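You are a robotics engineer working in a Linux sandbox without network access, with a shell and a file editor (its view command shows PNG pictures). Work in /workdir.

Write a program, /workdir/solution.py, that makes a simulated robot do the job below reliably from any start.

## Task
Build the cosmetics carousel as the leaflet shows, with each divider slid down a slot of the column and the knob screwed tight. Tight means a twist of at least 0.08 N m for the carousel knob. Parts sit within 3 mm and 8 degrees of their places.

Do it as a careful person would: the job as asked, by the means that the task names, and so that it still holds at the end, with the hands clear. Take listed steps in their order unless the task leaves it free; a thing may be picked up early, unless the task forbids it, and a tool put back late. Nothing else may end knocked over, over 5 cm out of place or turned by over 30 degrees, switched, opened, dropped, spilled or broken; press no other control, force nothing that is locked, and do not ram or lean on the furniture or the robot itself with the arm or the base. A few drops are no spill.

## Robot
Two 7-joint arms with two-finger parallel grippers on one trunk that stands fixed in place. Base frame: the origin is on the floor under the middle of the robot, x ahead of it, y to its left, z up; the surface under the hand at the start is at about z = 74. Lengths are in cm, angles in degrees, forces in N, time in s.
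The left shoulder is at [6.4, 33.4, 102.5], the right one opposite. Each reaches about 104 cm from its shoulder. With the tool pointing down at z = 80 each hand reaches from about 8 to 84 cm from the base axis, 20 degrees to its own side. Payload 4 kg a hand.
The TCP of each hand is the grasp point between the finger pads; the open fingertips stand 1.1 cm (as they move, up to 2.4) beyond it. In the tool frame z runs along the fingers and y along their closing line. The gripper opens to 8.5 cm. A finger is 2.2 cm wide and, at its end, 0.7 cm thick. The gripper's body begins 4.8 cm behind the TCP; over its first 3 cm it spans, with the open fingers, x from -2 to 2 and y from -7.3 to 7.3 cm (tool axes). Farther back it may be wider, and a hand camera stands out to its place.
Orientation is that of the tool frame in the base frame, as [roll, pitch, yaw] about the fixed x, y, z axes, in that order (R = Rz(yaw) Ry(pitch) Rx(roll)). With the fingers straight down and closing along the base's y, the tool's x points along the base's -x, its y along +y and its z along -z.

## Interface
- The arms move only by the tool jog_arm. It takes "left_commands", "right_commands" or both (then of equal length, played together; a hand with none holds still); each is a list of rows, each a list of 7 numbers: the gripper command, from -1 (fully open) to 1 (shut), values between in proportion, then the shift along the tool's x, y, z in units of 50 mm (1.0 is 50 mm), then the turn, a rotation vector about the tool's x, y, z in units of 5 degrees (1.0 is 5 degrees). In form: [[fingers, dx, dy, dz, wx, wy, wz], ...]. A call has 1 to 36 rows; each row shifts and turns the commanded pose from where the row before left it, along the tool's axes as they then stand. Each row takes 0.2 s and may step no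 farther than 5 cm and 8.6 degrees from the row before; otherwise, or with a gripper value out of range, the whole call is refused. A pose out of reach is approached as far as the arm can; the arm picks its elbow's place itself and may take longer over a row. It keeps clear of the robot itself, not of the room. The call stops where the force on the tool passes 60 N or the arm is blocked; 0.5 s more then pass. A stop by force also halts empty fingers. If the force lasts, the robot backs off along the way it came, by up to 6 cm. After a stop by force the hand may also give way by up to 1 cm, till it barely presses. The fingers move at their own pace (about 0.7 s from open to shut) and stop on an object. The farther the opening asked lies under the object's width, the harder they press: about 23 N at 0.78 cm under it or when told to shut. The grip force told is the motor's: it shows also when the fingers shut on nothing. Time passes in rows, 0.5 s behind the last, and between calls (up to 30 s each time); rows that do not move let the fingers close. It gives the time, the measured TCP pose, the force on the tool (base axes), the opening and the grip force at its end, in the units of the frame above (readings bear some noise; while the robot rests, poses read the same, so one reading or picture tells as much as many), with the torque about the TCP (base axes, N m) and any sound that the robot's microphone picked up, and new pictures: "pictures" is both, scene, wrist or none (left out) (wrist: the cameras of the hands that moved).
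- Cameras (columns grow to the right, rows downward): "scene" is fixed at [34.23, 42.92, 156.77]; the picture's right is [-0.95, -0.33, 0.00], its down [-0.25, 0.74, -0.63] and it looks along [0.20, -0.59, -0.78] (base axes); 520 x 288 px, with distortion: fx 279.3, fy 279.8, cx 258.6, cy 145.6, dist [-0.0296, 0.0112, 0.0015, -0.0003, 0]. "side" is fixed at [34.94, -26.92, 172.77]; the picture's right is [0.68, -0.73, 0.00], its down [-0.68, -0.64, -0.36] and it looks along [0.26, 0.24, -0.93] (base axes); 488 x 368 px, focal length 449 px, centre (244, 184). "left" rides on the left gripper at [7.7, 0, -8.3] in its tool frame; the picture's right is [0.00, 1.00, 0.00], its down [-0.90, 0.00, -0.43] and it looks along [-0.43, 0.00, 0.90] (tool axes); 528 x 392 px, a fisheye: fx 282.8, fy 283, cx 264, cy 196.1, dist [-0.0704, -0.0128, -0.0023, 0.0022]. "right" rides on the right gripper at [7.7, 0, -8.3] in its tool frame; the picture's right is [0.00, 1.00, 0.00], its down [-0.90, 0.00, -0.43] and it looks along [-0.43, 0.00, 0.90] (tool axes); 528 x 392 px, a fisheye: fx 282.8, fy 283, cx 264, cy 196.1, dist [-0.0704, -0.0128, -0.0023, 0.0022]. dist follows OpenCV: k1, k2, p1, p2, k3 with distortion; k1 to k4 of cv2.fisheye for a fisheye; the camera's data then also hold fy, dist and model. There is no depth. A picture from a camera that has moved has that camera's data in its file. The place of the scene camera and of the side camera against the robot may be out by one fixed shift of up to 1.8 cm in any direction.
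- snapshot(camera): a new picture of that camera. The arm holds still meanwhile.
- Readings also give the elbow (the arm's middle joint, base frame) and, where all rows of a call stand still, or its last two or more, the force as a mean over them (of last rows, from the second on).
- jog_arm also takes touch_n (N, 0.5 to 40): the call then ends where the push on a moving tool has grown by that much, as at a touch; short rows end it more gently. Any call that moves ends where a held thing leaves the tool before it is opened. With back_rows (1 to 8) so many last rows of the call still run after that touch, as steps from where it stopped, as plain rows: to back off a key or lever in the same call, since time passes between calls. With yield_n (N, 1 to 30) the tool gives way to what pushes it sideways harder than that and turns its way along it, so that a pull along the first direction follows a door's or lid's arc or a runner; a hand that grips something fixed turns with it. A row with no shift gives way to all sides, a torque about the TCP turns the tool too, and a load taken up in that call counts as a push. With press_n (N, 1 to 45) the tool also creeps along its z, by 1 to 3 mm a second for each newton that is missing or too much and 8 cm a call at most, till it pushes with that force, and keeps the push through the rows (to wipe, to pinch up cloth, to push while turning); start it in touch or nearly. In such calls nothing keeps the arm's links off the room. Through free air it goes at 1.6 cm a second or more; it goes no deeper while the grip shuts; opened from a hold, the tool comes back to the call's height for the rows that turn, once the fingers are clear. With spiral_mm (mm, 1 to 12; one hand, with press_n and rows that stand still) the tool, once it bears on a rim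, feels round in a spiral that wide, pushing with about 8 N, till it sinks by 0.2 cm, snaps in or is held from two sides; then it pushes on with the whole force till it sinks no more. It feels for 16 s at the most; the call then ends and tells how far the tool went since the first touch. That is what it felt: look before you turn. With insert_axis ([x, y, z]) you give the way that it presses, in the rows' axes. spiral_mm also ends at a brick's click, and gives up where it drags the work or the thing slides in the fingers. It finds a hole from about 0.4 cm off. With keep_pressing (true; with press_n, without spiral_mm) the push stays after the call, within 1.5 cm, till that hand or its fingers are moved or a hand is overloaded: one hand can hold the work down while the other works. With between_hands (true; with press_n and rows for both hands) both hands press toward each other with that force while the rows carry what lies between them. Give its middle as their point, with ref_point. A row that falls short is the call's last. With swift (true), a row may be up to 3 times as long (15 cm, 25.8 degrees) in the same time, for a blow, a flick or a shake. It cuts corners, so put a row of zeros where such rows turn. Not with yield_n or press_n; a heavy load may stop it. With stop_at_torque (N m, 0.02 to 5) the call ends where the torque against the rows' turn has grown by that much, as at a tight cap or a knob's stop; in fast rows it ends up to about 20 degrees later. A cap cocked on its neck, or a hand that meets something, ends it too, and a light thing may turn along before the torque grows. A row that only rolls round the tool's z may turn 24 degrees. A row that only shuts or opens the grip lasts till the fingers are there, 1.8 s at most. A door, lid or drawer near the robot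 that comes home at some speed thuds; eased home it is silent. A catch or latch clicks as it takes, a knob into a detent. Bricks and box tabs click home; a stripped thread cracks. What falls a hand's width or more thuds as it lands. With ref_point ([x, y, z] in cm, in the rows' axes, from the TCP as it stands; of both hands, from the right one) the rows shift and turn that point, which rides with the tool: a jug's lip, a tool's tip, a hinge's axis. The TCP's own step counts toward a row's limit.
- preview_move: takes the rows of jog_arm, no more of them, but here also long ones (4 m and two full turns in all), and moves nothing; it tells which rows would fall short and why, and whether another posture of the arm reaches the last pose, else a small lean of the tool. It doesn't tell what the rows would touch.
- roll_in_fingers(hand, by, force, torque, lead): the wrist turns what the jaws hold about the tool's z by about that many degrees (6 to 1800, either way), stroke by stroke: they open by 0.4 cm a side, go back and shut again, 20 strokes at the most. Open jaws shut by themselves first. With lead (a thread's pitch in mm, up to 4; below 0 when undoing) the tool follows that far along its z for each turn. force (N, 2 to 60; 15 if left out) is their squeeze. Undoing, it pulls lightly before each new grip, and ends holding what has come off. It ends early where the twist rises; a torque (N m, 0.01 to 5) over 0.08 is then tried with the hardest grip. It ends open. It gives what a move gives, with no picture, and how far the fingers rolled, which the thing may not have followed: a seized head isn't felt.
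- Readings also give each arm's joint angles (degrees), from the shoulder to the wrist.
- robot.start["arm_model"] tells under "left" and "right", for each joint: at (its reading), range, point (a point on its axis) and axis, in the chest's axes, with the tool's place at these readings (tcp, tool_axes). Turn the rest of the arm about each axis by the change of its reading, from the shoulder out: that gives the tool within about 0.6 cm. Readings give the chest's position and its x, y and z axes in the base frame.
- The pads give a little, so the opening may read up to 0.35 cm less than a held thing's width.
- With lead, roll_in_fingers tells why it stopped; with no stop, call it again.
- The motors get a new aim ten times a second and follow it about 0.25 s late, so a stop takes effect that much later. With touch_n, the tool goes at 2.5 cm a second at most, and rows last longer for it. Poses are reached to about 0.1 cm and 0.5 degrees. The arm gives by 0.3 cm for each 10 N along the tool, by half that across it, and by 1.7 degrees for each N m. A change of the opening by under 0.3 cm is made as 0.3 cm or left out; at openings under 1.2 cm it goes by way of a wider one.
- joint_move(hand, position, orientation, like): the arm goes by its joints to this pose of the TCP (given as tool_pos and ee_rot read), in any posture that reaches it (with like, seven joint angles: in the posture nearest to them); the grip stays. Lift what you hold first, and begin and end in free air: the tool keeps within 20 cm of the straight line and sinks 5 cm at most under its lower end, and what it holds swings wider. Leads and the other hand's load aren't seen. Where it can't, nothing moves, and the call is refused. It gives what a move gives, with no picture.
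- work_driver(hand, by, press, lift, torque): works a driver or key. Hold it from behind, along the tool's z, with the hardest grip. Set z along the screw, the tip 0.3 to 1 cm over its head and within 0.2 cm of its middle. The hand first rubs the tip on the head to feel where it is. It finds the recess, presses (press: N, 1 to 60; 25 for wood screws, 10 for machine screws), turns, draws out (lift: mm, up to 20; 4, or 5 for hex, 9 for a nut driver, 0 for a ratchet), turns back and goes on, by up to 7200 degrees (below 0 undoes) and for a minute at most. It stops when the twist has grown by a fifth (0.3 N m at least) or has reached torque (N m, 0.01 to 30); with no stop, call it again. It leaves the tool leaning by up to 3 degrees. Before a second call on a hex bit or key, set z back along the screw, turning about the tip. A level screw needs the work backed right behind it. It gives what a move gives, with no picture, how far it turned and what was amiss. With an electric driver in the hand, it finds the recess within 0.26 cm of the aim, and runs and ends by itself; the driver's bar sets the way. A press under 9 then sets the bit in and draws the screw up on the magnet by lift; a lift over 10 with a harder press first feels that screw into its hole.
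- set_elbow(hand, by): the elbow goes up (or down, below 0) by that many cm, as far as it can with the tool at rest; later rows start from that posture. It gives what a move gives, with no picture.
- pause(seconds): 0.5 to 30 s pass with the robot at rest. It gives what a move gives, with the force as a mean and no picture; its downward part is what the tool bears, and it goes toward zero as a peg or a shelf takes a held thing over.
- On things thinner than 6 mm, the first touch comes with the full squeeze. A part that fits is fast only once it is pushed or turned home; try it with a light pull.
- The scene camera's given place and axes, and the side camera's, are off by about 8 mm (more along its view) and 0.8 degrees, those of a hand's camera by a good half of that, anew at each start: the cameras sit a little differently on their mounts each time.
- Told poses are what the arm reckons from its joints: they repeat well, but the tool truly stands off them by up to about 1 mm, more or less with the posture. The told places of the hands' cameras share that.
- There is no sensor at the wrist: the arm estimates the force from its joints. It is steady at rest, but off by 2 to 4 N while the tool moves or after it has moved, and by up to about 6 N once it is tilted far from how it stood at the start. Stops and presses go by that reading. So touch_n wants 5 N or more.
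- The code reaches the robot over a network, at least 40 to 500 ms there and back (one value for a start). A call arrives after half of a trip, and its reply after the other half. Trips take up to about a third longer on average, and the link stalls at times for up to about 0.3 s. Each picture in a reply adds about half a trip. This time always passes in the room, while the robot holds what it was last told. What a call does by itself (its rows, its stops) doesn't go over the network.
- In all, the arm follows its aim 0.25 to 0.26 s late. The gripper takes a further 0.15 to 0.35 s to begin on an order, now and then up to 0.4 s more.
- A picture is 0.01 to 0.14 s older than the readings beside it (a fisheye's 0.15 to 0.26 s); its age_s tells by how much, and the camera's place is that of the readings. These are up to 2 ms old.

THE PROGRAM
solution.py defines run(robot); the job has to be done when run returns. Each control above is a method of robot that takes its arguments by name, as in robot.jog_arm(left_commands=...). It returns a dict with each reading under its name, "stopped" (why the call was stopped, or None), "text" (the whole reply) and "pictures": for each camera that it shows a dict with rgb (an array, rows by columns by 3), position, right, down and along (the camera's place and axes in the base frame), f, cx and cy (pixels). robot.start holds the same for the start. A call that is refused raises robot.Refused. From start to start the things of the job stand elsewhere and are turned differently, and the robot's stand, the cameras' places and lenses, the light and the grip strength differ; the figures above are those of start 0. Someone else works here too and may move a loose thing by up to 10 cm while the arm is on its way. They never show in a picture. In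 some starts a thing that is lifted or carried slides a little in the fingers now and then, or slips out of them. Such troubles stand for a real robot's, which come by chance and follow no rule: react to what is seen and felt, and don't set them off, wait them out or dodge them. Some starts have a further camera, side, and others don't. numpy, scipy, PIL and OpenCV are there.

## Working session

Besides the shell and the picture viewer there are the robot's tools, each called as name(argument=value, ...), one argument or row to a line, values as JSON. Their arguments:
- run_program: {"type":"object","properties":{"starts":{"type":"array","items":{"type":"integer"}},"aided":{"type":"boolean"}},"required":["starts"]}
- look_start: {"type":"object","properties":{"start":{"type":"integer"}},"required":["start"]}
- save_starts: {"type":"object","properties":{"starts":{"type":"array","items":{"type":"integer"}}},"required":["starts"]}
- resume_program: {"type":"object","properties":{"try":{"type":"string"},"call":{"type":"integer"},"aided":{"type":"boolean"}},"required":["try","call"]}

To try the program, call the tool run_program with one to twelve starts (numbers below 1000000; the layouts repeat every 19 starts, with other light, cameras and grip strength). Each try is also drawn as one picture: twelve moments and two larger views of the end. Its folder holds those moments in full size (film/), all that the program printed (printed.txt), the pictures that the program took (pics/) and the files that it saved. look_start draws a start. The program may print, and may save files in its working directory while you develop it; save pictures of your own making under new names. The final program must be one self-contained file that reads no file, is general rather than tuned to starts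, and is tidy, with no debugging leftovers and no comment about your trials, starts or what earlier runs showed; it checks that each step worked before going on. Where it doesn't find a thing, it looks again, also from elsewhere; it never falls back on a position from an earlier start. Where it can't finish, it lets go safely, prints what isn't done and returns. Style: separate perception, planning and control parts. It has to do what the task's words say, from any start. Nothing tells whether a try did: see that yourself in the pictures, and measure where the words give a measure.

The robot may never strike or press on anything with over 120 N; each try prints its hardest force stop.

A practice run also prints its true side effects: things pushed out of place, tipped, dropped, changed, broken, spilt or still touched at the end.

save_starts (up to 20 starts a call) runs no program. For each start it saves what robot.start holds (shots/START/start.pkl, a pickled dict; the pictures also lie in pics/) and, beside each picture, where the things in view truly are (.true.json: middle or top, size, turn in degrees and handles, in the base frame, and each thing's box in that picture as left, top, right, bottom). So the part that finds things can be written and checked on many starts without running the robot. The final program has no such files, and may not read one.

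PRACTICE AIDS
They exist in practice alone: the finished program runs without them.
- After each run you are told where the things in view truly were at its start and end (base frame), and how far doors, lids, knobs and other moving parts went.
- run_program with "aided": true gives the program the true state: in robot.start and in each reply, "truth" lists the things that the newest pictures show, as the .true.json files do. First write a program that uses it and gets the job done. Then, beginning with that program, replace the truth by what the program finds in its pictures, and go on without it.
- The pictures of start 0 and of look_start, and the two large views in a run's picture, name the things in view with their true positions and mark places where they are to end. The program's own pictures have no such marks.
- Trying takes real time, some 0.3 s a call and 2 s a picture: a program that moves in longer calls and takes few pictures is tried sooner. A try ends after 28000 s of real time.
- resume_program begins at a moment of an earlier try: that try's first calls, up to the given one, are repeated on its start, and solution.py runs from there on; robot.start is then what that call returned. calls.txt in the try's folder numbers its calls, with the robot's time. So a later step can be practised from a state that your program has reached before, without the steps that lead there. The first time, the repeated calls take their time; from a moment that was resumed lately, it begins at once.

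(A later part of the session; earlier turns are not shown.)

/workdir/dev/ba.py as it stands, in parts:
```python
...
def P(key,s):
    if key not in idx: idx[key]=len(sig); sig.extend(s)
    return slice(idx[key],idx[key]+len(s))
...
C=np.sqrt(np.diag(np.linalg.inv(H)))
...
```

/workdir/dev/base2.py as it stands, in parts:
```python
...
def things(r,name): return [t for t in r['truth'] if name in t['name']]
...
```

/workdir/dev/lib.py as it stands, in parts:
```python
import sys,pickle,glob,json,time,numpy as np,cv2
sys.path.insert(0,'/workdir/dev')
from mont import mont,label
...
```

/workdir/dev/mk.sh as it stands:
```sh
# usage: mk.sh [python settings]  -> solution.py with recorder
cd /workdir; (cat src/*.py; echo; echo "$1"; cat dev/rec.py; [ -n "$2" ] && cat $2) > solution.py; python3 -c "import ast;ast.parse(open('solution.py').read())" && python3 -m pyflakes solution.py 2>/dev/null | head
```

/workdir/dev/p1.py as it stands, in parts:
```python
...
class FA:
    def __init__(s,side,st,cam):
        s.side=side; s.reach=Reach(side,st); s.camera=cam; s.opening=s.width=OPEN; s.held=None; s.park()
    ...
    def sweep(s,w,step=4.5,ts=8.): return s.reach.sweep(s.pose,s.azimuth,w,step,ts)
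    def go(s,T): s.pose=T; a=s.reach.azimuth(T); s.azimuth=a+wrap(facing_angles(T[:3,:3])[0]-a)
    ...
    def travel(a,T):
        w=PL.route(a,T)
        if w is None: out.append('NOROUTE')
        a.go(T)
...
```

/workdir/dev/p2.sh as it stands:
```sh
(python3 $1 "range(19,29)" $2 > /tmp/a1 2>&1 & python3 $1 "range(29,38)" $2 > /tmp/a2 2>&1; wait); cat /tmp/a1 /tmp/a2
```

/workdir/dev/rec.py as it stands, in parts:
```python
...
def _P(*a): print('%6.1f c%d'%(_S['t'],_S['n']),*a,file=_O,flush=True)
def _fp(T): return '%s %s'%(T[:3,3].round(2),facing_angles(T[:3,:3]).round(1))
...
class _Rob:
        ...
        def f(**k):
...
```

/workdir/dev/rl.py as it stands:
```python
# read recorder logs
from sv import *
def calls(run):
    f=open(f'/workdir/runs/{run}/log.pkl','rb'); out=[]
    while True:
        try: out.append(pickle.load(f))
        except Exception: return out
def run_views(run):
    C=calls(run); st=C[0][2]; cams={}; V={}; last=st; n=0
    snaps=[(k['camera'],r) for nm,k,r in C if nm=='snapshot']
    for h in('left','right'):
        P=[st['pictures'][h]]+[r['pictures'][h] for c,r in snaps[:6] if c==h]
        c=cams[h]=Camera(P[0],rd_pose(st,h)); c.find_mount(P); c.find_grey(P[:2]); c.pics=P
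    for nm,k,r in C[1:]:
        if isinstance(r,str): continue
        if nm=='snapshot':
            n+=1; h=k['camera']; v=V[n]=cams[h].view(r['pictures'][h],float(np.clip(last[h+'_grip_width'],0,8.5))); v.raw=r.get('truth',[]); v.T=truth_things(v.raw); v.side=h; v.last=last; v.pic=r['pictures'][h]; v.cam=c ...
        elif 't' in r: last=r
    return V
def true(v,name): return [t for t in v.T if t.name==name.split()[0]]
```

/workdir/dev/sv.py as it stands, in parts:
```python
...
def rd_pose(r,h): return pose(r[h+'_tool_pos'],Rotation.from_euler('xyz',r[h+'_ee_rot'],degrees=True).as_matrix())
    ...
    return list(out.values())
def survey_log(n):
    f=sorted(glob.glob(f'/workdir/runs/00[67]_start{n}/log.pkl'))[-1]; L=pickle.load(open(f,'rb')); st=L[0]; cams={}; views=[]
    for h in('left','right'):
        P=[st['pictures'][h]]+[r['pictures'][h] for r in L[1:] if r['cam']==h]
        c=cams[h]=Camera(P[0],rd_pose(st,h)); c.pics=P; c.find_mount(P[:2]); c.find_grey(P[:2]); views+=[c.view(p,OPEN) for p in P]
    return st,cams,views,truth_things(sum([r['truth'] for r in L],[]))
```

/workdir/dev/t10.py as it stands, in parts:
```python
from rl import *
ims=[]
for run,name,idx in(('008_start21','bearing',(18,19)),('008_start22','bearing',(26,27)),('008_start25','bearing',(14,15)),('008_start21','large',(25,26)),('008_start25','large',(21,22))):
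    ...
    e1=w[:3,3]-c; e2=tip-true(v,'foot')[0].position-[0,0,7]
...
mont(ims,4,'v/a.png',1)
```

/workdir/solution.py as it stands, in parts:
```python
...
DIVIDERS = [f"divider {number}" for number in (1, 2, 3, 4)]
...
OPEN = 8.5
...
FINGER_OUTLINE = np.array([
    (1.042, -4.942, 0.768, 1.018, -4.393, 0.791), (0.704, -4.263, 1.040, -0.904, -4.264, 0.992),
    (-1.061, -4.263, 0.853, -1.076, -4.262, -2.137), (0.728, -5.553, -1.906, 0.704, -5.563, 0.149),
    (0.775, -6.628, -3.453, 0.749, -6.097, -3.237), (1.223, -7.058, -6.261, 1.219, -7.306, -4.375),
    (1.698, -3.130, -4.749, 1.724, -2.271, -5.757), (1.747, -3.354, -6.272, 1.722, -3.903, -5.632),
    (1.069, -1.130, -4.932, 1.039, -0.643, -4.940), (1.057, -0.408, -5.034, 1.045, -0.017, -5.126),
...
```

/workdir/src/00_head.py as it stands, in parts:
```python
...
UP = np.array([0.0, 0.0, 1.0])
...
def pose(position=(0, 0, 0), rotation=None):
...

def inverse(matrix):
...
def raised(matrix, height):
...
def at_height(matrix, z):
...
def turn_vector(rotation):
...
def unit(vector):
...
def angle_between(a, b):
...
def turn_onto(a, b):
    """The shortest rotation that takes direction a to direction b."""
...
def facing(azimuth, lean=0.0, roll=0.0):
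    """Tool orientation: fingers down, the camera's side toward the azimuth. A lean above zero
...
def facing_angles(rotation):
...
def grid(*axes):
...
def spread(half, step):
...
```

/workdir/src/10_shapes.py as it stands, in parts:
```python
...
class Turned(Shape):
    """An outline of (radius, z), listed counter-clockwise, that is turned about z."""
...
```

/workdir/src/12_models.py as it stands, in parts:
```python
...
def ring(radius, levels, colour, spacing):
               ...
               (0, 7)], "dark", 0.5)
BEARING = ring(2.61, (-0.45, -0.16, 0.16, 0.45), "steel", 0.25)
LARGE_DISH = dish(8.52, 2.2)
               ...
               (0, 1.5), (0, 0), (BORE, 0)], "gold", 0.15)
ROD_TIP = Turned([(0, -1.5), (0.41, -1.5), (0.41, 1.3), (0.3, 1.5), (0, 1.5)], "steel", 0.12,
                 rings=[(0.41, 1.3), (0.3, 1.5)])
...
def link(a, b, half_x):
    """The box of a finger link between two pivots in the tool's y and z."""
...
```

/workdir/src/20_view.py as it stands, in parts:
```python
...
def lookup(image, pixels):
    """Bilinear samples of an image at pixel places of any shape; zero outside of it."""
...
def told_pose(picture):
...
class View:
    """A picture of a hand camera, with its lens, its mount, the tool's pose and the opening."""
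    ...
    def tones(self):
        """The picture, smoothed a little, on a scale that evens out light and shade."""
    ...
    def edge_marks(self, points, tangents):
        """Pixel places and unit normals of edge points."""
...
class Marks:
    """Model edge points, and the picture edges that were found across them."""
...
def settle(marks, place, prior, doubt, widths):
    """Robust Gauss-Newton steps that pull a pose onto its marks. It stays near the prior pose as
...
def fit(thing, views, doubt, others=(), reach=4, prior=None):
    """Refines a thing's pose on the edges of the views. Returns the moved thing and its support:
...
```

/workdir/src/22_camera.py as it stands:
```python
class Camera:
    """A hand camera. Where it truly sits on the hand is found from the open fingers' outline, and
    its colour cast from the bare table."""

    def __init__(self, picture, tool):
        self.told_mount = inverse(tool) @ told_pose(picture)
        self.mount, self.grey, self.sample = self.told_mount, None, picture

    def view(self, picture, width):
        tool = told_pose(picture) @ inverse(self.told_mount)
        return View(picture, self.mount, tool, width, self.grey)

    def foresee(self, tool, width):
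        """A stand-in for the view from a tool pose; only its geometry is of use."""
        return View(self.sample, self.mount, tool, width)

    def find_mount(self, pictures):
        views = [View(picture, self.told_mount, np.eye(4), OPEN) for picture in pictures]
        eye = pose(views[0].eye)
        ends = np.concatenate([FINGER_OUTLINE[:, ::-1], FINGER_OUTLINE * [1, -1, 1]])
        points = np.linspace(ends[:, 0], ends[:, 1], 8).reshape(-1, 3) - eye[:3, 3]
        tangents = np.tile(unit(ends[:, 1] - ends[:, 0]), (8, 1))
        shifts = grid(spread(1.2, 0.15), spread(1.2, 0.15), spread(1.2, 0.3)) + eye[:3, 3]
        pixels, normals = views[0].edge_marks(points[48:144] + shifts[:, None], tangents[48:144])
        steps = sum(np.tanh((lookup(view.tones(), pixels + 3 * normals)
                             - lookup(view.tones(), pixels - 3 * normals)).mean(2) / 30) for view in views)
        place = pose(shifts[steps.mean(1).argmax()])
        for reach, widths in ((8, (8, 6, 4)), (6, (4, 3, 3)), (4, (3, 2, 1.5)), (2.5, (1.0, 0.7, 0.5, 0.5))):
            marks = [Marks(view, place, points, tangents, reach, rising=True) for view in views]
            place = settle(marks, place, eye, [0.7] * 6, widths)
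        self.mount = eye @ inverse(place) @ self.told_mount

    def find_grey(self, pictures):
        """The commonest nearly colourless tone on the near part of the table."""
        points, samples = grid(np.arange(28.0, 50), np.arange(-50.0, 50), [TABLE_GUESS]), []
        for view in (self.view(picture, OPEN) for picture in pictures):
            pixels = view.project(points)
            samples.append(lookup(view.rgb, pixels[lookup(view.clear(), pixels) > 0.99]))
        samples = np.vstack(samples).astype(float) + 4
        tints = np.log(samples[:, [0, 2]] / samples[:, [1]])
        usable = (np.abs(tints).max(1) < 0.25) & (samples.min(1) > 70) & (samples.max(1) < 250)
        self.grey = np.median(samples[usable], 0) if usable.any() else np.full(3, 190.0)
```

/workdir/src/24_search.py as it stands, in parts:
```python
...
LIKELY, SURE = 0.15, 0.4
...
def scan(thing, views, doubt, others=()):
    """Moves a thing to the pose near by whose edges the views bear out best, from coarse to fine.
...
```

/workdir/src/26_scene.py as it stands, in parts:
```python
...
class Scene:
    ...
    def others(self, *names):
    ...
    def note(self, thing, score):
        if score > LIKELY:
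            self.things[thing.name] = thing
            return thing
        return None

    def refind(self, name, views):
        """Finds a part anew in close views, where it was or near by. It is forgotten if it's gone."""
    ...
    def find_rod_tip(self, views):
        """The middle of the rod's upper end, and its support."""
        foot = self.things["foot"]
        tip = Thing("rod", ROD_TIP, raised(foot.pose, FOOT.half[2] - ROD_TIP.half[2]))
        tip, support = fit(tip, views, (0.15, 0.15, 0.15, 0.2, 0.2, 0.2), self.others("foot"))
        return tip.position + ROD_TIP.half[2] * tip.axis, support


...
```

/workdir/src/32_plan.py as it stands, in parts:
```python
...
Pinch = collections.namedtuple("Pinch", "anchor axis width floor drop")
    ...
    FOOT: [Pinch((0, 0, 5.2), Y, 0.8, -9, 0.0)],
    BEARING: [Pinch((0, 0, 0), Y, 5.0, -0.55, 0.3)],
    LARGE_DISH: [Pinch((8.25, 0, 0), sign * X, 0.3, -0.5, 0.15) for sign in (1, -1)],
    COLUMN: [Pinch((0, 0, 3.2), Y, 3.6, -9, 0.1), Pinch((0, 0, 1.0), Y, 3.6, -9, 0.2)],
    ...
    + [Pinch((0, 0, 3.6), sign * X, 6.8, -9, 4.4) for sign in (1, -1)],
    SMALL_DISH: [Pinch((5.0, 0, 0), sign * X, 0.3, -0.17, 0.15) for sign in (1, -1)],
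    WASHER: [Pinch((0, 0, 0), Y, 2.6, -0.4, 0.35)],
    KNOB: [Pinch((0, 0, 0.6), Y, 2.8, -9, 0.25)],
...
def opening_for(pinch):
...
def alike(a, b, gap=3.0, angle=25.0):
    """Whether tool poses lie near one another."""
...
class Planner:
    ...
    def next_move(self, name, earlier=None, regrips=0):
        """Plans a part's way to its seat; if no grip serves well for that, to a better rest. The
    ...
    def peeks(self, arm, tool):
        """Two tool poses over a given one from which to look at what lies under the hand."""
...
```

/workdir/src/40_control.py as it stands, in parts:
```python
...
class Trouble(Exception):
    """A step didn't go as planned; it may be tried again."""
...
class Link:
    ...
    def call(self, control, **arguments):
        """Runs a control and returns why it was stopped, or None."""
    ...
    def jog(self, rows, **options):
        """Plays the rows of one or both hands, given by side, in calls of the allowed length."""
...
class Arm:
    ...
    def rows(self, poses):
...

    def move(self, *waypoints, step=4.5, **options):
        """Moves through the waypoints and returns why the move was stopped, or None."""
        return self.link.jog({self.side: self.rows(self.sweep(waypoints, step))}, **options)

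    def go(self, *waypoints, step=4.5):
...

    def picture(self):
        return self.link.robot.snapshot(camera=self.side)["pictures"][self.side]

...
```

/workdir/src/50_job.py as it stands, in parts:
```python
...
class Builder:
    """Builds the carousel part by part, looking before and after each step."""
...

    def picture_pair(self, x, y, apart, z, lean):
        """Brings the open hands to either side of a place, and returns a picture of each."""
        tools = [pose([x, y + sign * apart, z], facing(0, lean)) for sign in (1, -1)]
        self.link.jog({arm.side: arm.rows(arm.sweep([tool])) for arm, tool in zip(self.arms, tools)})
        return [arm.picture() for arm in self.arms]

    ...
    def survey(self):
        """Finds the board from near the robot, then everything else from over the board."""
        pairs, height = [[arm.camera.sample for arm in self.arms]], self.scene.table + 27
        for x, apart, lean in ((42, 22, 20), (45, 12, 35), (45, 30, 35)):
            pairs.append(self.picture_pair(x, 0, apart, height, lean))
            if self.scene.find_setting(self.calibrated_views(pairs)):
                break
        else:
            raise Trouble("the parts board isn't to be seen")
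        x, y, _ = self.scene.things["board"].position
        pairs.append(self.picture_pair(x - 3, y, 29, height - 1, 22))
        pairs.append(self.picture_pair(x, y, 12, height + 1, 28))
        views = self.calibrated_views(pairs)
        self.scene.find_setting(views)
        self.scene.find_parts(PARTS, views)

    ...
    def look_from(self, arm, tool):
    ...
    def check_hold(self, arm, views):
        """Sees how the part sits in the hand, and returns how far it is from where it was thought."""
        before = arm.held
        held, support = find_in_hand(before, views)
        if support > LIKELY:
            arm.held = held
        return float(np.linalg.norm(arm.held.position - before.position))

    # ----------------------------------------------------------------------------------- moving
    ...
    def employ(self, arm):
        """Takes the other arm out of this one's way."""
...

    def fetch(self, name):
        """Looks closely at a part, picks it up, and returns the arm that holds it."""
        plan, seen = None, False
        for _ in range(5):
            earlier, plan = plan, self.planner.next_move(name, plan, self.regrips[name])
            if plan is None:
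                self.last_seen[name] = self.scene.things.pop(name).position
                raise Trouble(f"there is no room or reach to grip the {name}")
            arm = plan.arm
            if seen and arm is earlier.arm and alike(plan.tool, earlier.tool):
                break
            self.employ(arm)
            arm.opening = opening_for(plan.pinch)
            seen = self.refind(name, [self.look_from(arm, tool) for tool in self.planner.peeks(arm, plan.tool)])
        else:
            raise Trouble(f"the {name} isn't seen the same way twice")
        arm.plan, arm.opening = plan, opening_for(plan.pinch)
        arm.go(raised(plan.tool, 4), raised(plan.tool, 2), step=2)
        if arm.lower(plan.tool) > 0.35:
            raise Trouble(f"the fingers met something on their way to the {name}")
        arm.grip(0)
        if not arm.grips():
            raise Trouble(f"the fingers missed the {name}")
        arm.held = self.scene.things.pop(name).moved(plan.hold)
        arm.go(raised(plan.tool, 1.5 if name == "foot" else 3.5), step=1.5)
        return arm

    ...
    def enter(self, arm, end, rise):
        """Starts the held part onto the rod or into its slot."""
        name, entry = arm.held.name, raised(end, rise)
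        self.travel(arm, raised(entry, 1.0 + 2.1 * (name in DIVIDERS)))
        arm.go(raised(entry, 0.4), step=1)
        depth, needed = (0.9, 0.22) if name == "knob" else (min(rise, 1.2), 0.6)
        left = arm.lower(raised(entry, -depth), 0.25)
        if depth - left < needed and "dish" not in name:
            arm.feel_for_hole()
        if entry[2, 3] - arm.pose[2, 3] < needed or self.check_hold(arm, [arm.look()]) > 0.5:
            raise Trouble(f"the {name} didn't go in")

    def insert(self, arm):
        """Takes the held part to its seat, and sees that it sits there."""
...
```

View /workdir/v/a.png

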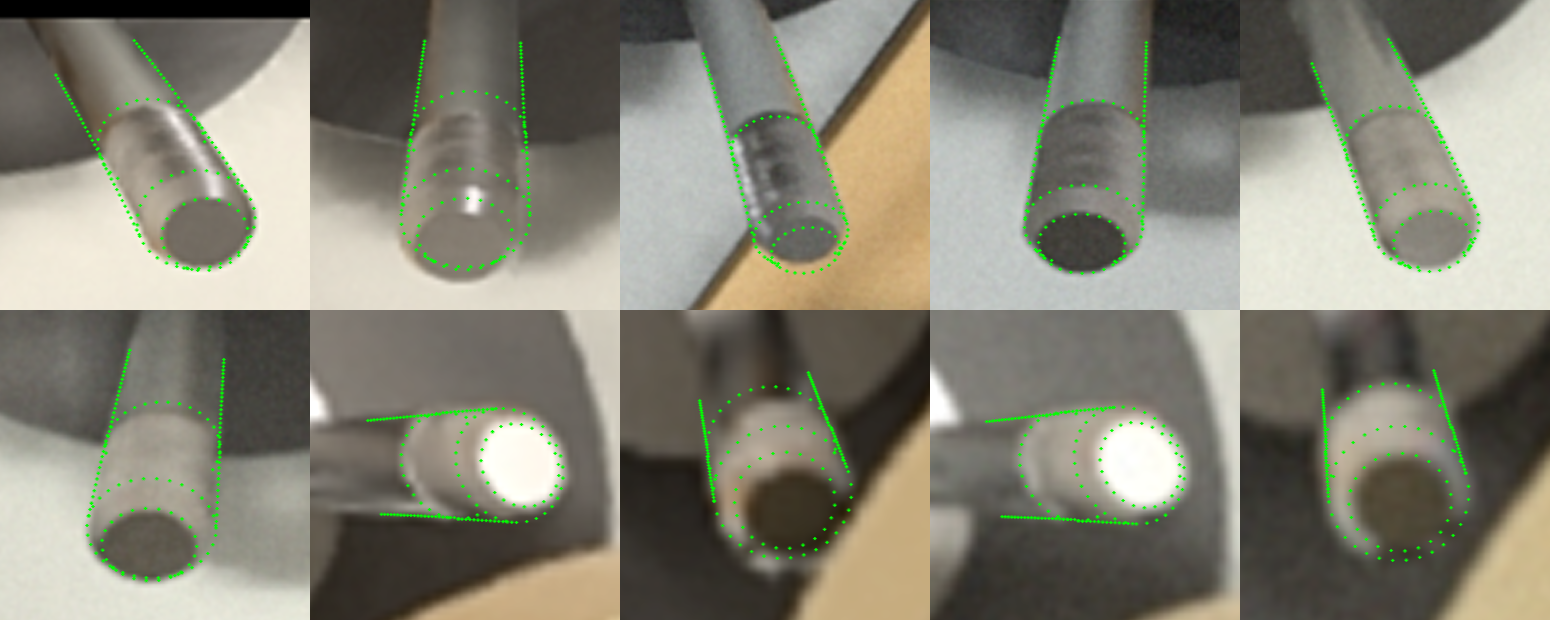

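```bash
cd /workdir; python3 - <<'E'
import sys; sys.path.insert(0,'dev')
from rl import *
for run,idx in(('008_start21',(12,13,18,19,25,26)),('008_start22',(26,27)),('008_start25',(14,15,21,22))):
    V=run_views(run)
    for i in idx:
        v=V[i]; a=rd_pose(v.last,v.side); print(run,i,'pic-read',(v.tool[:3,3]-a[:3,3]).round(3),turn_vector(v.tool[:3,:3]@a[:3,:3].T).round(2),'age',v.pic['age_s'],'t',v.last['t'],v.reply.get('t'),np.round(v.last[v.side+'_joint angles']).astype(int), v.tool[:3,3].round(1),facing_angles(v.tool[:3,:3]).round(0))
print(v.reply.keys(), v.reply['text'][:400])
E
sed -n 1,12p runs/008_start21/calls.txt; grep -n snapshot -B1 -A1 runs/008_start21/calls.txt | sed -n 40,52p
```

```text
008_start21 12 pic-read [-0.005 -0.042  0.015] [-0.07  0.06 -0.08] age 0.201 t 51.8 None [-22  39 -11  95 -44  37 -81] [65.  31.8 88.7] [128. -36.  -2.]
008_start21 13 pic-read [-0.076 -0.056  0.025] [0.03 0.1  0.01] age 0.209 t 53.1 None [-23  49 -10  87 -44  38 -77] [68.9 35.  82.8] [128. -36.  -2.]
008_start21 18 pic-read [0.021 0.074 0.047] [ 0.12  0.11 -0.06] age 0.206 t 99.2 None [ 38  47 -20  74  41  89  38] [48.3  7.3 91.6] [-105.  -36.   -0.]
008_start21 19 pic-read [0.063 0.072 0.067] [0.13 0.18 0.04] age 0.208 t 100.0 None [ 40  45 -21  78  40  88  35] [45.4  7.3 91.7] [-105.  -36.   -0.]
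008_start21 25 pic-read [-0.055  0.137  0.033] [0.13 0.24 0.02] age 0.193 t 144.0 None [ 21  23 -19 104   9  55 -14] [39.2  9.2 92.3] [-30.  -0.  -0.]
008_start21 26 pic-read [-0.038  0.101  0.014] [ 0.15  0.24 -0.05] age 0.213 t 145.7 None [ 28  28 -19  94  11  59 -20] [40.7  3.1 92.5] [-30.   0.   0.]
008_start22 26 pic-read [ 0.077 -0.004 -0.08 ] [ 0.12 -0.    0.14] age 0.183 t 146.2 None [ -6  39 -60 122 -78  -8 -61] [39.  -6.9 91.7] [105. -43.  -0.]
008_start22 27 pic-read [ 0.057 -0.017 -0.013] [-0.01 -0.05 -0.02] age 0.188 t 147.2 None [  4  33 -39 118 -75   8 -65] [42.3 -7.  91.4] [105. -43.  -0.]
008_start25 14 pic-read [-0.007 -0.068 -0.032] [ 0.07 -0.09 -0.08] age 0.195 t 69.0 None [ 16  45 -20  78 -18  77 -56] [39.5 -1.4 91.8] [ 30. -36.   0.]
008_start25 15 pic-read [-0.034 -0.101 -0.094] [ 0.   -0.1  -0.02] age 0.195 t 70.0 None [ 19  47 -20  72 -18  78 -59] [40.7 -4.2 91.6] [ 30. -35.   0.]
008_start25 21 pic-read [-0.006 -0.052  0.01 ] [ 0.02 -0.13 -0.  ] age 0.187 t 109.8 None [ 18  26 -24 100  12  57 -16] [41.2  8.5 92.4] [-30.  -0.  -0.]
008_start25 22 pic-read [-0.01  -0.016 -0.05 ] [-0.   -0.09 -0.01] age 0.193 t 111.5 None [ 25  32 -23  90  13  61 -21] [42.9  2.5 92.4] [-30.   0.   0.]
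dict_keys(['stopped', 'text', 'taken', 'truth', 'pictures']) taken
1 5.5 s jog_arm
2 5.6 s snapshot
3 5.7 s snapshot
4 8.9 s jog_arm
5 9.0 s snapshot
6 9.1 s snapshot
7 11.6 s jog_arm
8 11.6 s snapshot
9 11.7 s snapshot
10 23.8 s jog_arm
11 25.8 s jog_arm
12 25.8 s snapshot
43-43 83.2 s jog_arm
--
48-48 99.2 s jog_arm
49:49 99.2 s snapshot
50-50 100.0 s jog_arm
51:51 100.1 s snapshot
52-52 105.5 s jog_arm
--
56-56 119.1 s jog_arm
57:57 119.1 s snapshot
58-58 121.8 s jog_arm
--
60-60 124.9 s jog_arm
```

```bash
cd /workdir; cat > dev/x1.py <<'E'
def _run(robot):
    b=Builder(robot); a=b.arms[0]
    def show(tag):
        p=a.picture(); T=told_pose(p)@inverse(a.camera.told_mount); _P(tag,'read',a.pose[:3,3].round(3).tolist(),facing_angles(a.pose[:3,:3]).round(2).tolist(),'pic',T[:3,3].round(3).tolist(),facing_angles(T[:3,:3]).round(2).tolist(),p['age_s']); return p['rgb']
    for goal in (pose([55,20,90],facing(0,10)),pose([55,25,90],facing(0,10)),pose([48,8,92],facing(-105,-36)),pose([45,8,92],facing(-105,-36)),pose([45,8,88],facing(-105,-36))):
        a.move(goal); _P('goal',_fp(goal)); ims=[show('now')]
        for k in range(2): b.link.call('pause',seconds=.5); ims.append(show('wait'))
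        g=[cv2.cvtColor(np.asarray(i,np.uint8),cv2.COLOR_RGB2GRAY).astype(np.float32)[20:200,130:400] for i in ims]
        _P('shift',[np.round(cv2.phaseCorrelate(g[i],g[2],cv2.createHanningWindow((270,180),cv2.CV_32F))[0],2).tolist() for i in(0,1)])
E
sh dev/mk.sh "" dev/x1.py
```

```text
(no output)
```

run_program(
  starts=[21],
  aided=true,
)

```text
start 21: the program ran to its end; ended at 24 s after 30 calls; force stops 0; side effects: none; picture: runs/009_start21/film.png
truly, at the start (base frame, cm): thrust bearing middle [69.5, 34.5, 75.9], turned 90.0 degrees; large carousel dish middle [65.5, 20.5, 76.0], turned 90.0 degrees; slotted column middle [77.4, 28.0, 79.4], turned 161.0 degrees; pink divider middle [59.6, -15.0, 79.3], turned 180.0 degrees; pink divider middle [59.6, -21.0, 79.3], turned 180.0 degrees; pink divider middle [59.6, -27.0, 79.3], turned 180.0 degrees; pink divider middle [59.6, -33.0, 79.3], turned 180.0 degrees; small carousel dish middle [72.5, -17.5, 75.6], turned 90.0 degrees; carousel washer middle [71.5, -27.5, 75.9], turned 90.0 degrees; carousel knob middle [55.9, -42.9, 75.5], turned 175.0 degrees; carousel foot middle [64.0, 0.0, 81.9], turned 90.0 degrees; carousel parts board middle [66.5, 0.0, 75.3], turned -90.0 degrees
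truly, at the end (base frame, cm): thrust bearing middle [69.5, 34.5, 75.9], turned 90.0 degrees; large carousel dish middle [65.5, 20.5, 76.0], turned 90.0 degrees; slotted column middle [77.4, 28.0, 79.4], turned 161.0 degrees; pink divider middle [59.6, -15.0, 79.3], turned 180.0 degrees; pink divider middle [59.6, -21.0, 79.3], turned 180.0 degrees; pink divider middle [59.6, -27.0, 79.3], turned 180.0 degrees; pink divider middle [59.6, -33.0, 79.3], turned 180.0 degrees; small carousel dish middle [72.5, -17.5, 75.6], turned 90.0 degrees; carousel washer middle [71.5, -27.5, 75.9], turned 90.0 degrees; carousel knob middle [55.9, -42.9, 75.5], turned 175.0 degrees; carousel foot middle [64.0, 0.0, 81.9], turned 90.0 degrees; carousel parts board middle [66.5, 0.0, 75.3], turned -90.0 degrees
```

```bash
cd /workdir; grep -v ' \. ' runs/009_start21/out.txt | sed -E 's/ +/ /g; s/, /,/g' | cut -c1-170
```

```text
 5.4 c1 goal [55. 20. 90.] [ 0. 10. 0.]
 5.4 c2 now read [55.03,19.97,89.94] [0.1,10.0,-0.0] pic [54.938,20.067,89.93] [0.06,9.78,0.17] 0.208
 6.5 c4 wait read [55.03,19.99,89.94] [0.0,10.0,0.1] pic [54.933,20.083,89.946] [-0.05,9.81,0.19] 0.199
 7.7 c6 wait read [55.03,20.0,89.93] [0.0,10.0,0.1] pic [54.932,20.082,89.947] [-0.05,9.81,0.18] 0.209
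 7.7 c6 shift [[0.47,0.32],[-0.05,-0.1]]
 9.0 c7 goal [55. 25. 90.] [ 0. 10. 0.]
 9.0 c8 now read [54.97,25.06,90.1] [-0.0,10.0,-0.0] pic [54.893,25.109,90.126] [-0.0,9.81,0.13] 0.187
 10.1 c10 wait read [54.96,25.01,90.08] [0.0,10.0,0.1] pic [54.888,25.071,90.109] [-0.03,9.78,0.19] 0.211
 11.3 c12 wait read [54.97,25.01,90.09] [0.0,10.0,0.1] pic [54.889,25.071,90.119] [-0.03,9.79,0.19] 0.202
 11.3 c12 shift [[-0.71,-0.09],[0.03,-0.02]]
 15.2 c13 goal [48. 8. 92.] [-105. -36. 0.]
 15.2 c14 now read [48.0,8.01,91.97] [-105.1,-35.9,-0.1] pic [48.047,8.07,92.024] [-105.15,-35.98,-0.17] 0.183
 16.5 c16 wait read [48.02,8.03,92.0] [-104.9,-35.8,0.0] pic [48.064,8.082,92.046] [-105.05,-35.94,-0.12] 0.184
 17.6 c18 wait read [48.02,8.03,91.99] [-104.9,-35.8,0.0] pic [48.064,8.092,92.037] [-105.05,-35.94,-0.13] 0.185
 17.6 c18 shift [[0.03,-0.26],[-0.26,0.04]]
 18.5 c19 goal [45. 8. 92.] [-105. -36. 0.]
 18.5 c20 now read [45.03,8.05,92.0] [-104.9,-35.8,0.2] pic [45.078,8.078,92.06] [-105.01,-35.95,0.03] 0.186
 19.7 c22 wait read [45.04,8.05,91.98] [-104.9,-35.8,0.0] pic [45.062,8.103,92.04] [-105.05,-35.95,-0.14] 0.21
 20.8 c24 wait read [45.04,8.05,91.99] [-104.9,-35.8,0.0] pic [45.063,8.102,92.049] [-105.04,-35.95,-0.12] 0.211
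 20.8 c24 shift [[-0.86,-0.21],[0.22,0.04]]
 21.7 c25 goal [45. 8. 88.] [-105. -36. 0.]
 21.7 c26 now read [44.92,7.95,87.98] [-105.3,-36.5,0.2] pic [44.961,8.022,88.0] [-105.4,-36.62,0.05] 0.189
 22.9 c28 wait read [44.94,7.98,88.02] [-105.3,-36.4,0.2] pic [44.965,8.035,88.073] [-105.39,-36.49,0.1] 0.2
 24.1 c30 wait read [44.94,7.98,88.01] [-105.3,-36.4,0.2] pic [44.955,8.035,88.064] [-105.4,-36.49,0.09] 0.201
 24.1 c30 shift [[0.23,-0.63],[-0.1,-0.14]]
 24.1 c30 END real 148
```

```bash
cd /workdir; python3 - <<'E'
import sys; sys.path.insert(0,'dev')
from rl import *
for run in('008_start19','008_start21','008_start22','008_start25'):
    V=run_views(run)
    for h in('left','right'):
        E=np.array([np.r_[(D:=inverse(rd_pose(v.last,h))@v.tool)[:3,3],turn_vector(D[:3,:3])] for v in V.values() if v.side==h])
        print(run,h,len(E),'mean',E.mean(0).round(2),'sd',E.std(0).round(2))
V=run_views('008_start21')
for i,v in V.items():
    if v.side=='left': D=inverse(rd_pose(v.last,'left'))@v.tool; print(i,np.r_[D[:3,3],turn_vector(D[:3,:3])].round(2),v.tool[:3,3].round(0),facing_angles(v.tool[:3,:3]).round(0))
print(v.pic['position'],v.pic['right'],v.pic.keys())
E
```

```text
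008_start19 left 3 mean [-0.14 -0.01 -0.06 -0.01 -0.16  0.1 ] sd [0.02 0.02 0.03 0.04 0.02 0.01]
008_start19 right 32 mean [-0.06 -0.02 -0.03  0.03 -0.11  0.05] sd [0.03 0.02 0.03 0.05 0.06 0.05]
008_start21 left 21 mean [-0.07 -0.05 -0.01  0.02 -0.14  0.06] sd [0.03 0.03 0.02 0.09 0.1  0.05]
008_start21 right 8 mean [-0.01 -0.06 -0.05  0.1  -0.16  0.08] sd [0.02 0.02 0.02 0.03 0.04 0.05]
008_start22 left 69 mean [ 0.04  0.05  0.03 -0.04  0.08 -0.05] sd [0.04 0.03 0.02 0.04 0.05 0.04]
008_start22 right 44 mean [ 0.03  0.03  0.01 -0.02  0.01  0.04] sd [0.02 0.02 0.02 0.04 0.05 0.05]
008_start25 left 24 mean [-0.    0.05  0.03  0.04  0.1   0.02] sd [0.03 0.02 0.03 0.05 0.05 0.04]
008_start25 right 8 mean [-0.01  0.07  0.02  0.    0.07 -0.05] sd [0.01 0.03 0.05 0.05 0.04 0.04]
1 [-0.08 -0.09 -0.04  0.09 -0.22  0.04] [ 42.  22. 101.] [ 0. 20.  0.]
3 [-0.08 -0.09 -0.05  0.13 -0.15  0.06] [ 63.  29. 100.] [-0. 21.  0.]
5 [-0.07 -0.08 -0.04  0.09 -0.21  0.06] [ 66.  12. 102.] [ 0. 28.  0.]
12 [-0.03 -0.03  0.    0.12 -0.02  0.02] [65. 32. 89.] [128. -36.  -2.]
13 [-0.01 -0.09 -0.02  0.04  0.08 -0.04] [69. 35. 83.] [128. -36.  -2.]
14 [-0.07 -0.   -0.01 -0.13 -0.04  0.08] [65. 38. 89.] [-133.  -36.    2.]
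15 [-0.02 -0.03 -0.01 -0.04 -0.09  0.15] [69. 34. 83.] [-133.  -36.    1.]
16 [-0.02 -0.08  0.01  0.13  0.    0.06] [65. 32. 89.] [128. -36.  -2.]
17 [-0.02 -0.05 -0.02  0.06 -0.02  0.01] [69. 35. 83.] [127. -36.  -3.]
18 [-0.09 -0.    0.01 -0.08 -0.08  0.13] [48.  7. 92.] [-105.  -36.   -0.]
19 [-0.11 -0.04 -0.   -0.19 -0.08  0.09] [45.  7. 92.] [-105.  -36.   -0.]
20 [-0.07  0.01  0.02 -0.09 -0.14  0.07] [44. -0. 83.] [-104.  -36.    1.]
21 [-0.08 -0.05  0.01 -0.08 -0.11  0.07] [44. -0. 83.] [-105.  -36.    1.]
22 [-0.07 -0.03 -0.   -0.   -0.1   0.13] [37.  3. 89.] [-104.  -36.    1.]
23 [-0.12 -0.04  0.02  0.13 -0.24  0.08] [66. 24. 89.] [-12.  -1.  -0.]
24 [-0.06 -0.05 -0.    0.13 -0.22  0.07] [67. 29. 83.] [-12.  -0.   0.]
25 [-0.12 -0.09 -0.03 -0.01 -0.27 -0.02] [39.  9. 92.] [-30.  -0.  -0.]
26 [-0.08 -0.07 -0.01  0.01 -0.28  0.05] [41.  3. 92.] [-30.   0.   0.]
27 [-0.07 -0.06 -0.01  0.1  -0.18  0.06] [48.  8. 90.] [-30.   0.  -0.]
28 [-0.08 -0.06 -0.04  0.03 -0.22  0.06] [48.  8. 85.] [-30.   0.  -0.]
29 [-0.08 -0.06 -0.    0.09 -0.27  0.  ] [50. 12. 91.] [-30.  -0.  -1.]
[57.14  8.19 99.19] [-0.495 -0.869  0.01 ] dict_keys(['position', 'right', 'down', 'along', 'f', 'cx', 'cy', 'fy', 'dist', 'model', 'age_s', 'rgb'])
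```

```bash
cd /workdir; cat > dev/ed.py <<'E'
def ed(f,*pairs):
    import glob
    p=glob.glob(f'/workdir/src/{f}*.py')[0] if f[0].isdigit() else '/workdir/'+f; s=open(p).read()
    for a,b in zip(pairs[::2],pairs[1::2]):
        if isinstance(a,tuple):
            i=s.index(a[0]); j=s.index(a[1],i) if a[1] else len(s); s=s[:i]+b+s[j:]
        else:
            assert s.count(a)==1,(f,s.count(a),a); s=s.replace(a,b)
    open(p,'w').write(s)
E
cat > /tmp/e.py <<'E'
import sys; sys.path.insert(0,'/workdir/dev')
from ed import ed
ed('12',('ROD_TIP =','BOARD ='),'''ROD_TIP = Turned([(0, -1.5), (0.4, -1.5), (0.4, 1.32), (0.3, 1.5), (0, 1.5)], "steel", 0.1,
                 rings=[(0.4, 0.22), (0.4, 1.32), (0.3, 1.5)])
''','(-0.45, -0.16, 0.16, 0.45)','(-0.45, -0.13, 0.17, 0.45)','ring(2.61,','ring(2.62,')
ed('22',('    def __init__','    def find_grey'),'''    def __init__(self, picture, tool):
        self.told_mount = inverse(tool) @ told_pose(picture)
        self.mount, self.grey, self.first_shot = self.told_mount, None, (picture, tool)

    def view(self, picture, tool, width=OPEN):
        return View(picture, self.mount, tool, width, self.grey)

    def foresee(self, tool, width):
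        """A stand-in for the view from a tool pose; only its geometry is of use."""
        return self.view(self.first_shot[0], tool, width)

    def find_mount(self, shots):
        views = [View(picture, self.told_mount, np.eye(4), OPEN) for picture, _ in shots]
        eye = pose(views[0].eye)
        ends = np.concatenate([FINGER_OUTLINE[:, ::-1], FINGER_OUTLINE * [1, -1, 1]])
        points = np.linspace(ends[:, 0], ends[:, 1], 8).reshape(-1, 3) - eye[:3, 3]
        tangents = np.tile(unit(ends[:, 1] - ends[:, 0]), (8, 1))
        shifts = grid(spread(1.2, 0.15), spread(1.2, 0.15), spread(1.2, 0.3)) + eye[:3, 3]
        pixels, normals = views[0].edge_marks(points[48:144] + shifts[:, None], tangents[48:144])
        steps = sum(np.tanh((lookup(view.tones(), pixels + 3 * normals)
                             - lookup(view.tones(), pixels - 3 * normals)).mean(2) / 30) for view in views)
        place = pose(shifts[steps.mean(1).argmax()])
        for reach, widths in ((8, (8, 6, 4)), (6, (4, 3, 3)), (4, (3, 2, 1.5)), (2.5, (1.0, 0.7, 0.5, 0.5))):
            marks = [Marks(view, place, points, tangents, reach, rising=True) for view in views]
            place = settle(marks, place, eye, [0.7] * 6, widths)
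        self.mount = eye @ inverse(place) @ self.told_mount

''','def find_grey(self, pictures)','def find_grey(self, shots)','for view in (self.view(picture, OPEN) for picture in pictures):','for view in (self.view(*shot) for shot in shots):',
'''its colour cast from the bare table."""''','''its colour cast from the bare table. A shot is a picture with the tool's pose."""''')
ed('26','''        if score > LIKELY:
            self.things[thing.name] = thing
''','''        if score > LIKELY:
            if angle_between(thing.axis, UP) < 2.5:
                thing.pose[:3, :3] = turn_onto(thing.axis, UP) @ thing.pose[:3, :3]
            self.things[thing.name] = thing
''','''        tip, support = fit(tip, views, (0.15, 0.15, 0.15, 0.2, 0.2, 0.2), self.others("foot"))
''','''        doubt, others = np.array([0.15, 0.15, 0.12, 0.1, 0.1, 0.1]), self.others("foot")
        tip, support = fit(scan(tip, views, doubt, others)[0], views, doubt, others, prior=tip.pose)
''')
ed('32','Pinch((0, 0, 0), Y, 5.0, -0.55, 0.3)','Pinch((0, 0, 0), Y, 5.1, -0.55, 0.3)','(8.25, 0, 0)','(8.33, 0, 0)','(5.0, 0, 0)','(5.05, 0, 0)','Y, 2.6, -0.4','Y, 2.7, -0.4')
ed('40','''    def move(self, *waypoints, step=4.5, **options):
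        """Moves through the waypoints and returns why the move was stopped, or None."""
        return self.link.jog({self.side: self.rows(self.sweep(waypoints, step))}, **options)
''','''    def rows_through(self, waypoints, step=4.5):
        """Rows that lead through the waypoints and let the arm come to rest at the last."""
        return self.rows(self.sweep(waypoints, step) + [waypoints[-1]] * 2)

    def move(self, *waypoints, step=4.5, **options):
        """Moves through the waypoints and returns why the move was stopped, or None."""
        return self.link.jog({self.side: self.rows_through(waypoints, step)}, **options)
''',('    def picture(self)',None),'''    def shot(self):
        return self.link.robot.snapshot(camera=self.side)["pictures"][self.side], self.pose

    def look(self):
        return self.camera.view(*self.shot(), self.width)


''')
ed('50',('    def picture_pair','    def survey'),'''    def shot_pair(self, x, y, apart, z, lean):
        """Brings the open hands to either side of a place, and returns a shot of each."""
        tools = [pose([x, y + sign * apart, z], facing(0, lean)) for sign in (1, -1)]
        self.link.jog({arm.side: arm.rows_through([tool]) for arm, tool in zip(self.arms, tools)})
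        return [arm.shot() for arm in self.arms]

    def calibrated_views(self, pairs):
        views = []
        for arm, shots in zip(self.arms, zip(*pairs)):
            arm.camera.find_mount(shots)
            arm.camera.find_grey(shots[:2])
            views += [arm.camera.view(*shot) for shot in shots]
        return views

''','arm.camera.sample','arm.camera.first_shot','pairs.append(self.picture_pair(x, 0,','pairs.append(self.shot_pair(x, 0,','self.picture_pair(x - 3','self.shot_pair(x - 3','self.picture_pair(x, y, 12','self.shot_pair(x, y, 12',
'''        return float(np.linalg.norm(arm.held.position - before.position))
''','''        swing = np.linalg.norm(arm.held.axis - before.axis) * before.shape.half[2]
        return float(np.linalg.norm(arm.held.position - before.position) + max(swing, 0.04 * angle_between(
            arm.held.axis, before.axis)))
''',
('        plan, seen = None, False','        arm.plan, arm.opening = plan'),'''        plan = self.plan_move(name)
        for _ in range(3):
            arm, earlier = plan.arm, plan
            self.employ(arm)
            arm.opening = opening_for(plan.pinch)
            self.refind(name, [self.look_from(arm, tool) for tool in self.planner.peeks(arm, plan.tool)])
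            plan = self.plan_move(name, earlier)
            if plan.arm is arm and alike(plan.tool, earlier.tool):
                break
        else:
            arm = plan.arm
            self.employ(arm)
            self.travel(arm, raised(plan.tool, 5))
''','''    def fetch(self, name):''','''    def plan_move(self, name, earlier=None):
        plan = self.planner.next_move(name, earlier, self.regrips[name])
        if plan is None:
            self.last_seen[name] = self.scene.things.pop(name).position
            raise Trouble(f"there is no room or reach to grip the {name}")
        return plan

    def fetch(self, name):''',
'''        self.travel(arm, raised(entry, 1.0 + 2.1 * (name in DIVIDERS)))
        arm.go(raised(entry, 0.4), step=1)
''','''        arm.go(at_height(entry, max(arm.pose[2, 3], entry[2, 3] + 1)), raised(entry, 0.5), step=2.5)
''')
ed('dev/rl.py','''P=[st['pictures'][h]]+[r['pictures'][h] for c,r in snaps[:6] if c==h]
        c=cams[h]=Camera(P[0],rd_pose(st,h))''','''P=[(st['pictures'][h],rd_pose(st,h))]+[(r['pictures'][h],rd_pose(l,h)) for c,r,l in snaps[:6] if c==h]
        c=cams[h]=Camera(*P[0])''',"    snaps=[(k['camera'],r) for nm,k,r in C if nm=='snapshot']\n",'''    snaps=[]
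    for nm,k,r in C[1:]:
        if nm=='snapshot': snaps.append((k['camera'],r,last))
        elif not isinstance(r,str) and 't' in r: last=r
    last=st
''',"cams[h].view(r['pictures'][h],float","cams[h].view(r['pictures'][h],rd_pose(last,h),float")
ed('dev/sv.py','''        c=cams[h]=Camera(P[0],rd_pose(st,h)); c.pics=P; c.find_mount(P[:2]); c.find_grey(P[:2]); views+=[c.view(p,OPEN) for p in P]''','''        c=cams[h]=Camera(P[0],rd_pose(st,h)); P=[(p,told_pose(p)@inverse(c.told_mount)) for p in P]; c.pics=P; c.find_mount(P[:2]); c.find_grey(P[:2]); views+=[c.view(*p) for p in P]''')
E
python3 /tmp/e.py; python3 dev/t10.py;  python3 dev/ba.py | grep 008_; time sh dev/p2.sh dev/t3.py; cat dev/p1.py | head -40
```

```text
008_start21 bearing 0.56 [ 0.069  0.148 -0.031] tilt 0.8/1 rod 0.53 [0.046 0.067 0.079] rel [ 0.024  0.08  -0.11 ]
008_start22 bearing 0.58 [ 0.061 -0.179  0.047] tilt 2.0/2 rod 0.73 [ 0.168 -0.187 -0.102] rel [-0.106  0.007  0.149]
008_start25 bearing 0.53 [-0.084 -0.083  0.038] tilt 0.8/1 rod 0.75 [0.001 0.004 0.076] rel [-0.085 -0.087 -0.038]
008_start21 large 0.82 [-0.086  0.017  0.029] tilt 0.9/1 rod 0.70 [ 0.073  0.089 -0.023] rel [-0.158 -0.073  0.052]
008_start25 large 0.69 [-0.043 -0.04   0.082] tilt 0.5/1 rod 0.59 [-0.067  0.006  0.004] rel [ 0.023 -0.046  0.077]
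('008_start19', 'left') [-0.05  0.07  0.07  0.13 -0.    0.04]
('008_start19', 'right') [-0.01  0.03  0.07 -0.02  0.01  0.18]
('008_start21', 'right') [ 0.05  0.02  0.05 -0.01 -0.1  -0.04]
('008_start21', 'left') [ 0.06  0.04  0.05  0.03 -0.15  0.06]
('008_start22', 'left') [ 0.04  0.01  0.04 -0.02 -0.14  0.06]
('008_start22', 'right') [ 0.    0.04  0.04 -0.01 -0.14  0.06]
('008_start25', 'left') [ 0.04 -0.01  0.09 -0.08 -0.13  0.01]
('008_start25', 'right') [-0.03  0.07  0.06 -0.01 -0.11  0.04]
19 8 footz -0.12 col 0.33 0.18 t89/90 y0
20 7 footz -0.05 
21 7 footz -0.04 
22 8 footz 0.06 lar 0.41 !!0.54 t6/0 y0
23 8 footz -0.09 
24 8 footz -0.07 
25 7 footz -0.11 
26 8 footz -0.06 
27 8 footz 0.10 
28 8 footz 0.06 boa 0.32 0.09
29 9 footz -0.16 div 0.32 0.18
30 8 footz -0.09 
31 7 footz 0.10 
32 8 footz -0.03 kno 0.22 !!0.55 t177/73 y0
33 8 footz 0.03 
34 8 footz -0.05 kno 0.33 !!0.08 t9/0 y0
35 7 footz -0.08 
36 7 footz 0.03 
37 8 footz 0.04 kno 0.26 !!0.30 t172/0 y0
# planner dry run on cached surveys
from sv import *
class FA:
    def __init__(s,side,st,cam):
        s.side=side; s.reach=Reach(side,st); s.camera=cam; s.opening=s.width=OPEN; s.held=None; s.park()
    def park(s): s.pose=pose([32,48 if s.side=='left' else -48,102],facing(0)); s.azimuth=0
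    def sweep(s,w,step=4.5,ts=8.): return s.reach.sweep(s.pose,s.azimuth,w,step,ts)
    def go(s,T): s.pose=T; a=s.reach.azimuth(T); s.azimuth=a+wrap(facing_angles(T[:3,:3])[0]-a)
def scene_of(n):
    st,cams,views,T=survey_log(n); P,C=pickle.load(open(f'cache/{n}.pkl','rb')); S=Scene()
    for k,p in P.items(): S.things[k]=Thing(k,PARTS[k][0] if k in PARTS else {'board':BOARD,'leaflet':LEAFLET}.get(k,HOLDER),p)
    c=Cloth.__new__(Cloth); c.__dict__=C; S.scenery=[S.things['leaflet'],c]; S.survey_views=views
    k=S.things['knob']; tk=[t for t in T if t.name=='knob'][0]
    k.pose=pose(tk.position,{13:turn([0,73,0]),5:spin(60)@turn([0,90,0])}.get(n%19,turn([tk.tilt,0,0])))
    return S,[FA(h,st,cams[h]) for h in('left','right')]
fa=lambda T:'%d/%d'%tuple(facing_angles(T[:3,:3])[:2].round())
if __name__=='__main__':
  for n in eval(sys.argv[1]):
    S,arms=scene_of(n); PL=Planner(S,arms); out=[]; t0=time.time()
    def travel(a,T):
        w=PL.route(a,T)
        if w is None: out.append('NOROUTE')
        a.go(T)
    for name in PARTS:
        for k in range(4):
            p=PL.next_move(name,None,k)
            if not p: out.append(name+' NOPLAN'); break
            a=p.arm; a.opening=a.width=opening_for(p.pinch)
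            for o in arms:
                if o is not a: T=o.pose; az=o.azimuth; o.park(); G=o.pose; o.pose=T; o.azimuth=az; travel(o,G)
            for T in PL.peeks(a,p.tool): travel(a,T)
            th=S.things.pop(name); pl=min(equivalents(th),key=lambda q:np.linalg.norm(apply(q,np.array(p.pinch.anchor,float))-p.tool[:3,3])+9*np.linalg.norm(q[:3,:3]@p.pinch.axis-p.tool[:3,1]))
            a.held=th.moved(p.hold); a.width=p.pinch.width; a.go(raised(p.tool,3))
            E_=PL.ends(a,a.held.pose,p.pinch,p.goal); end=E_[0][PL.best_end(name,p.pinch,*E_)[0]]
            if p.goal.final:
                top=raised(end,p.goal.rise+1.2-p.pinch.drop); f=S.things['foot'].position
                pts=np.array([[f[0],f[1],z] for z in(86.5,87.2,88)]); ss=PL.sights(a,top,pts)
                for T in ss: travel(a,T)
                if len(ss)<2: out.append('ONESIGHT')
            else: travel(a,raised(end,3))
real	1m20.062s
user	2m29.644s
sys	0m0.665s
```

```bash
cd /workdir; sh dev/mk.sh "ATTEMPTS=5"
```

```text
(no output)
```

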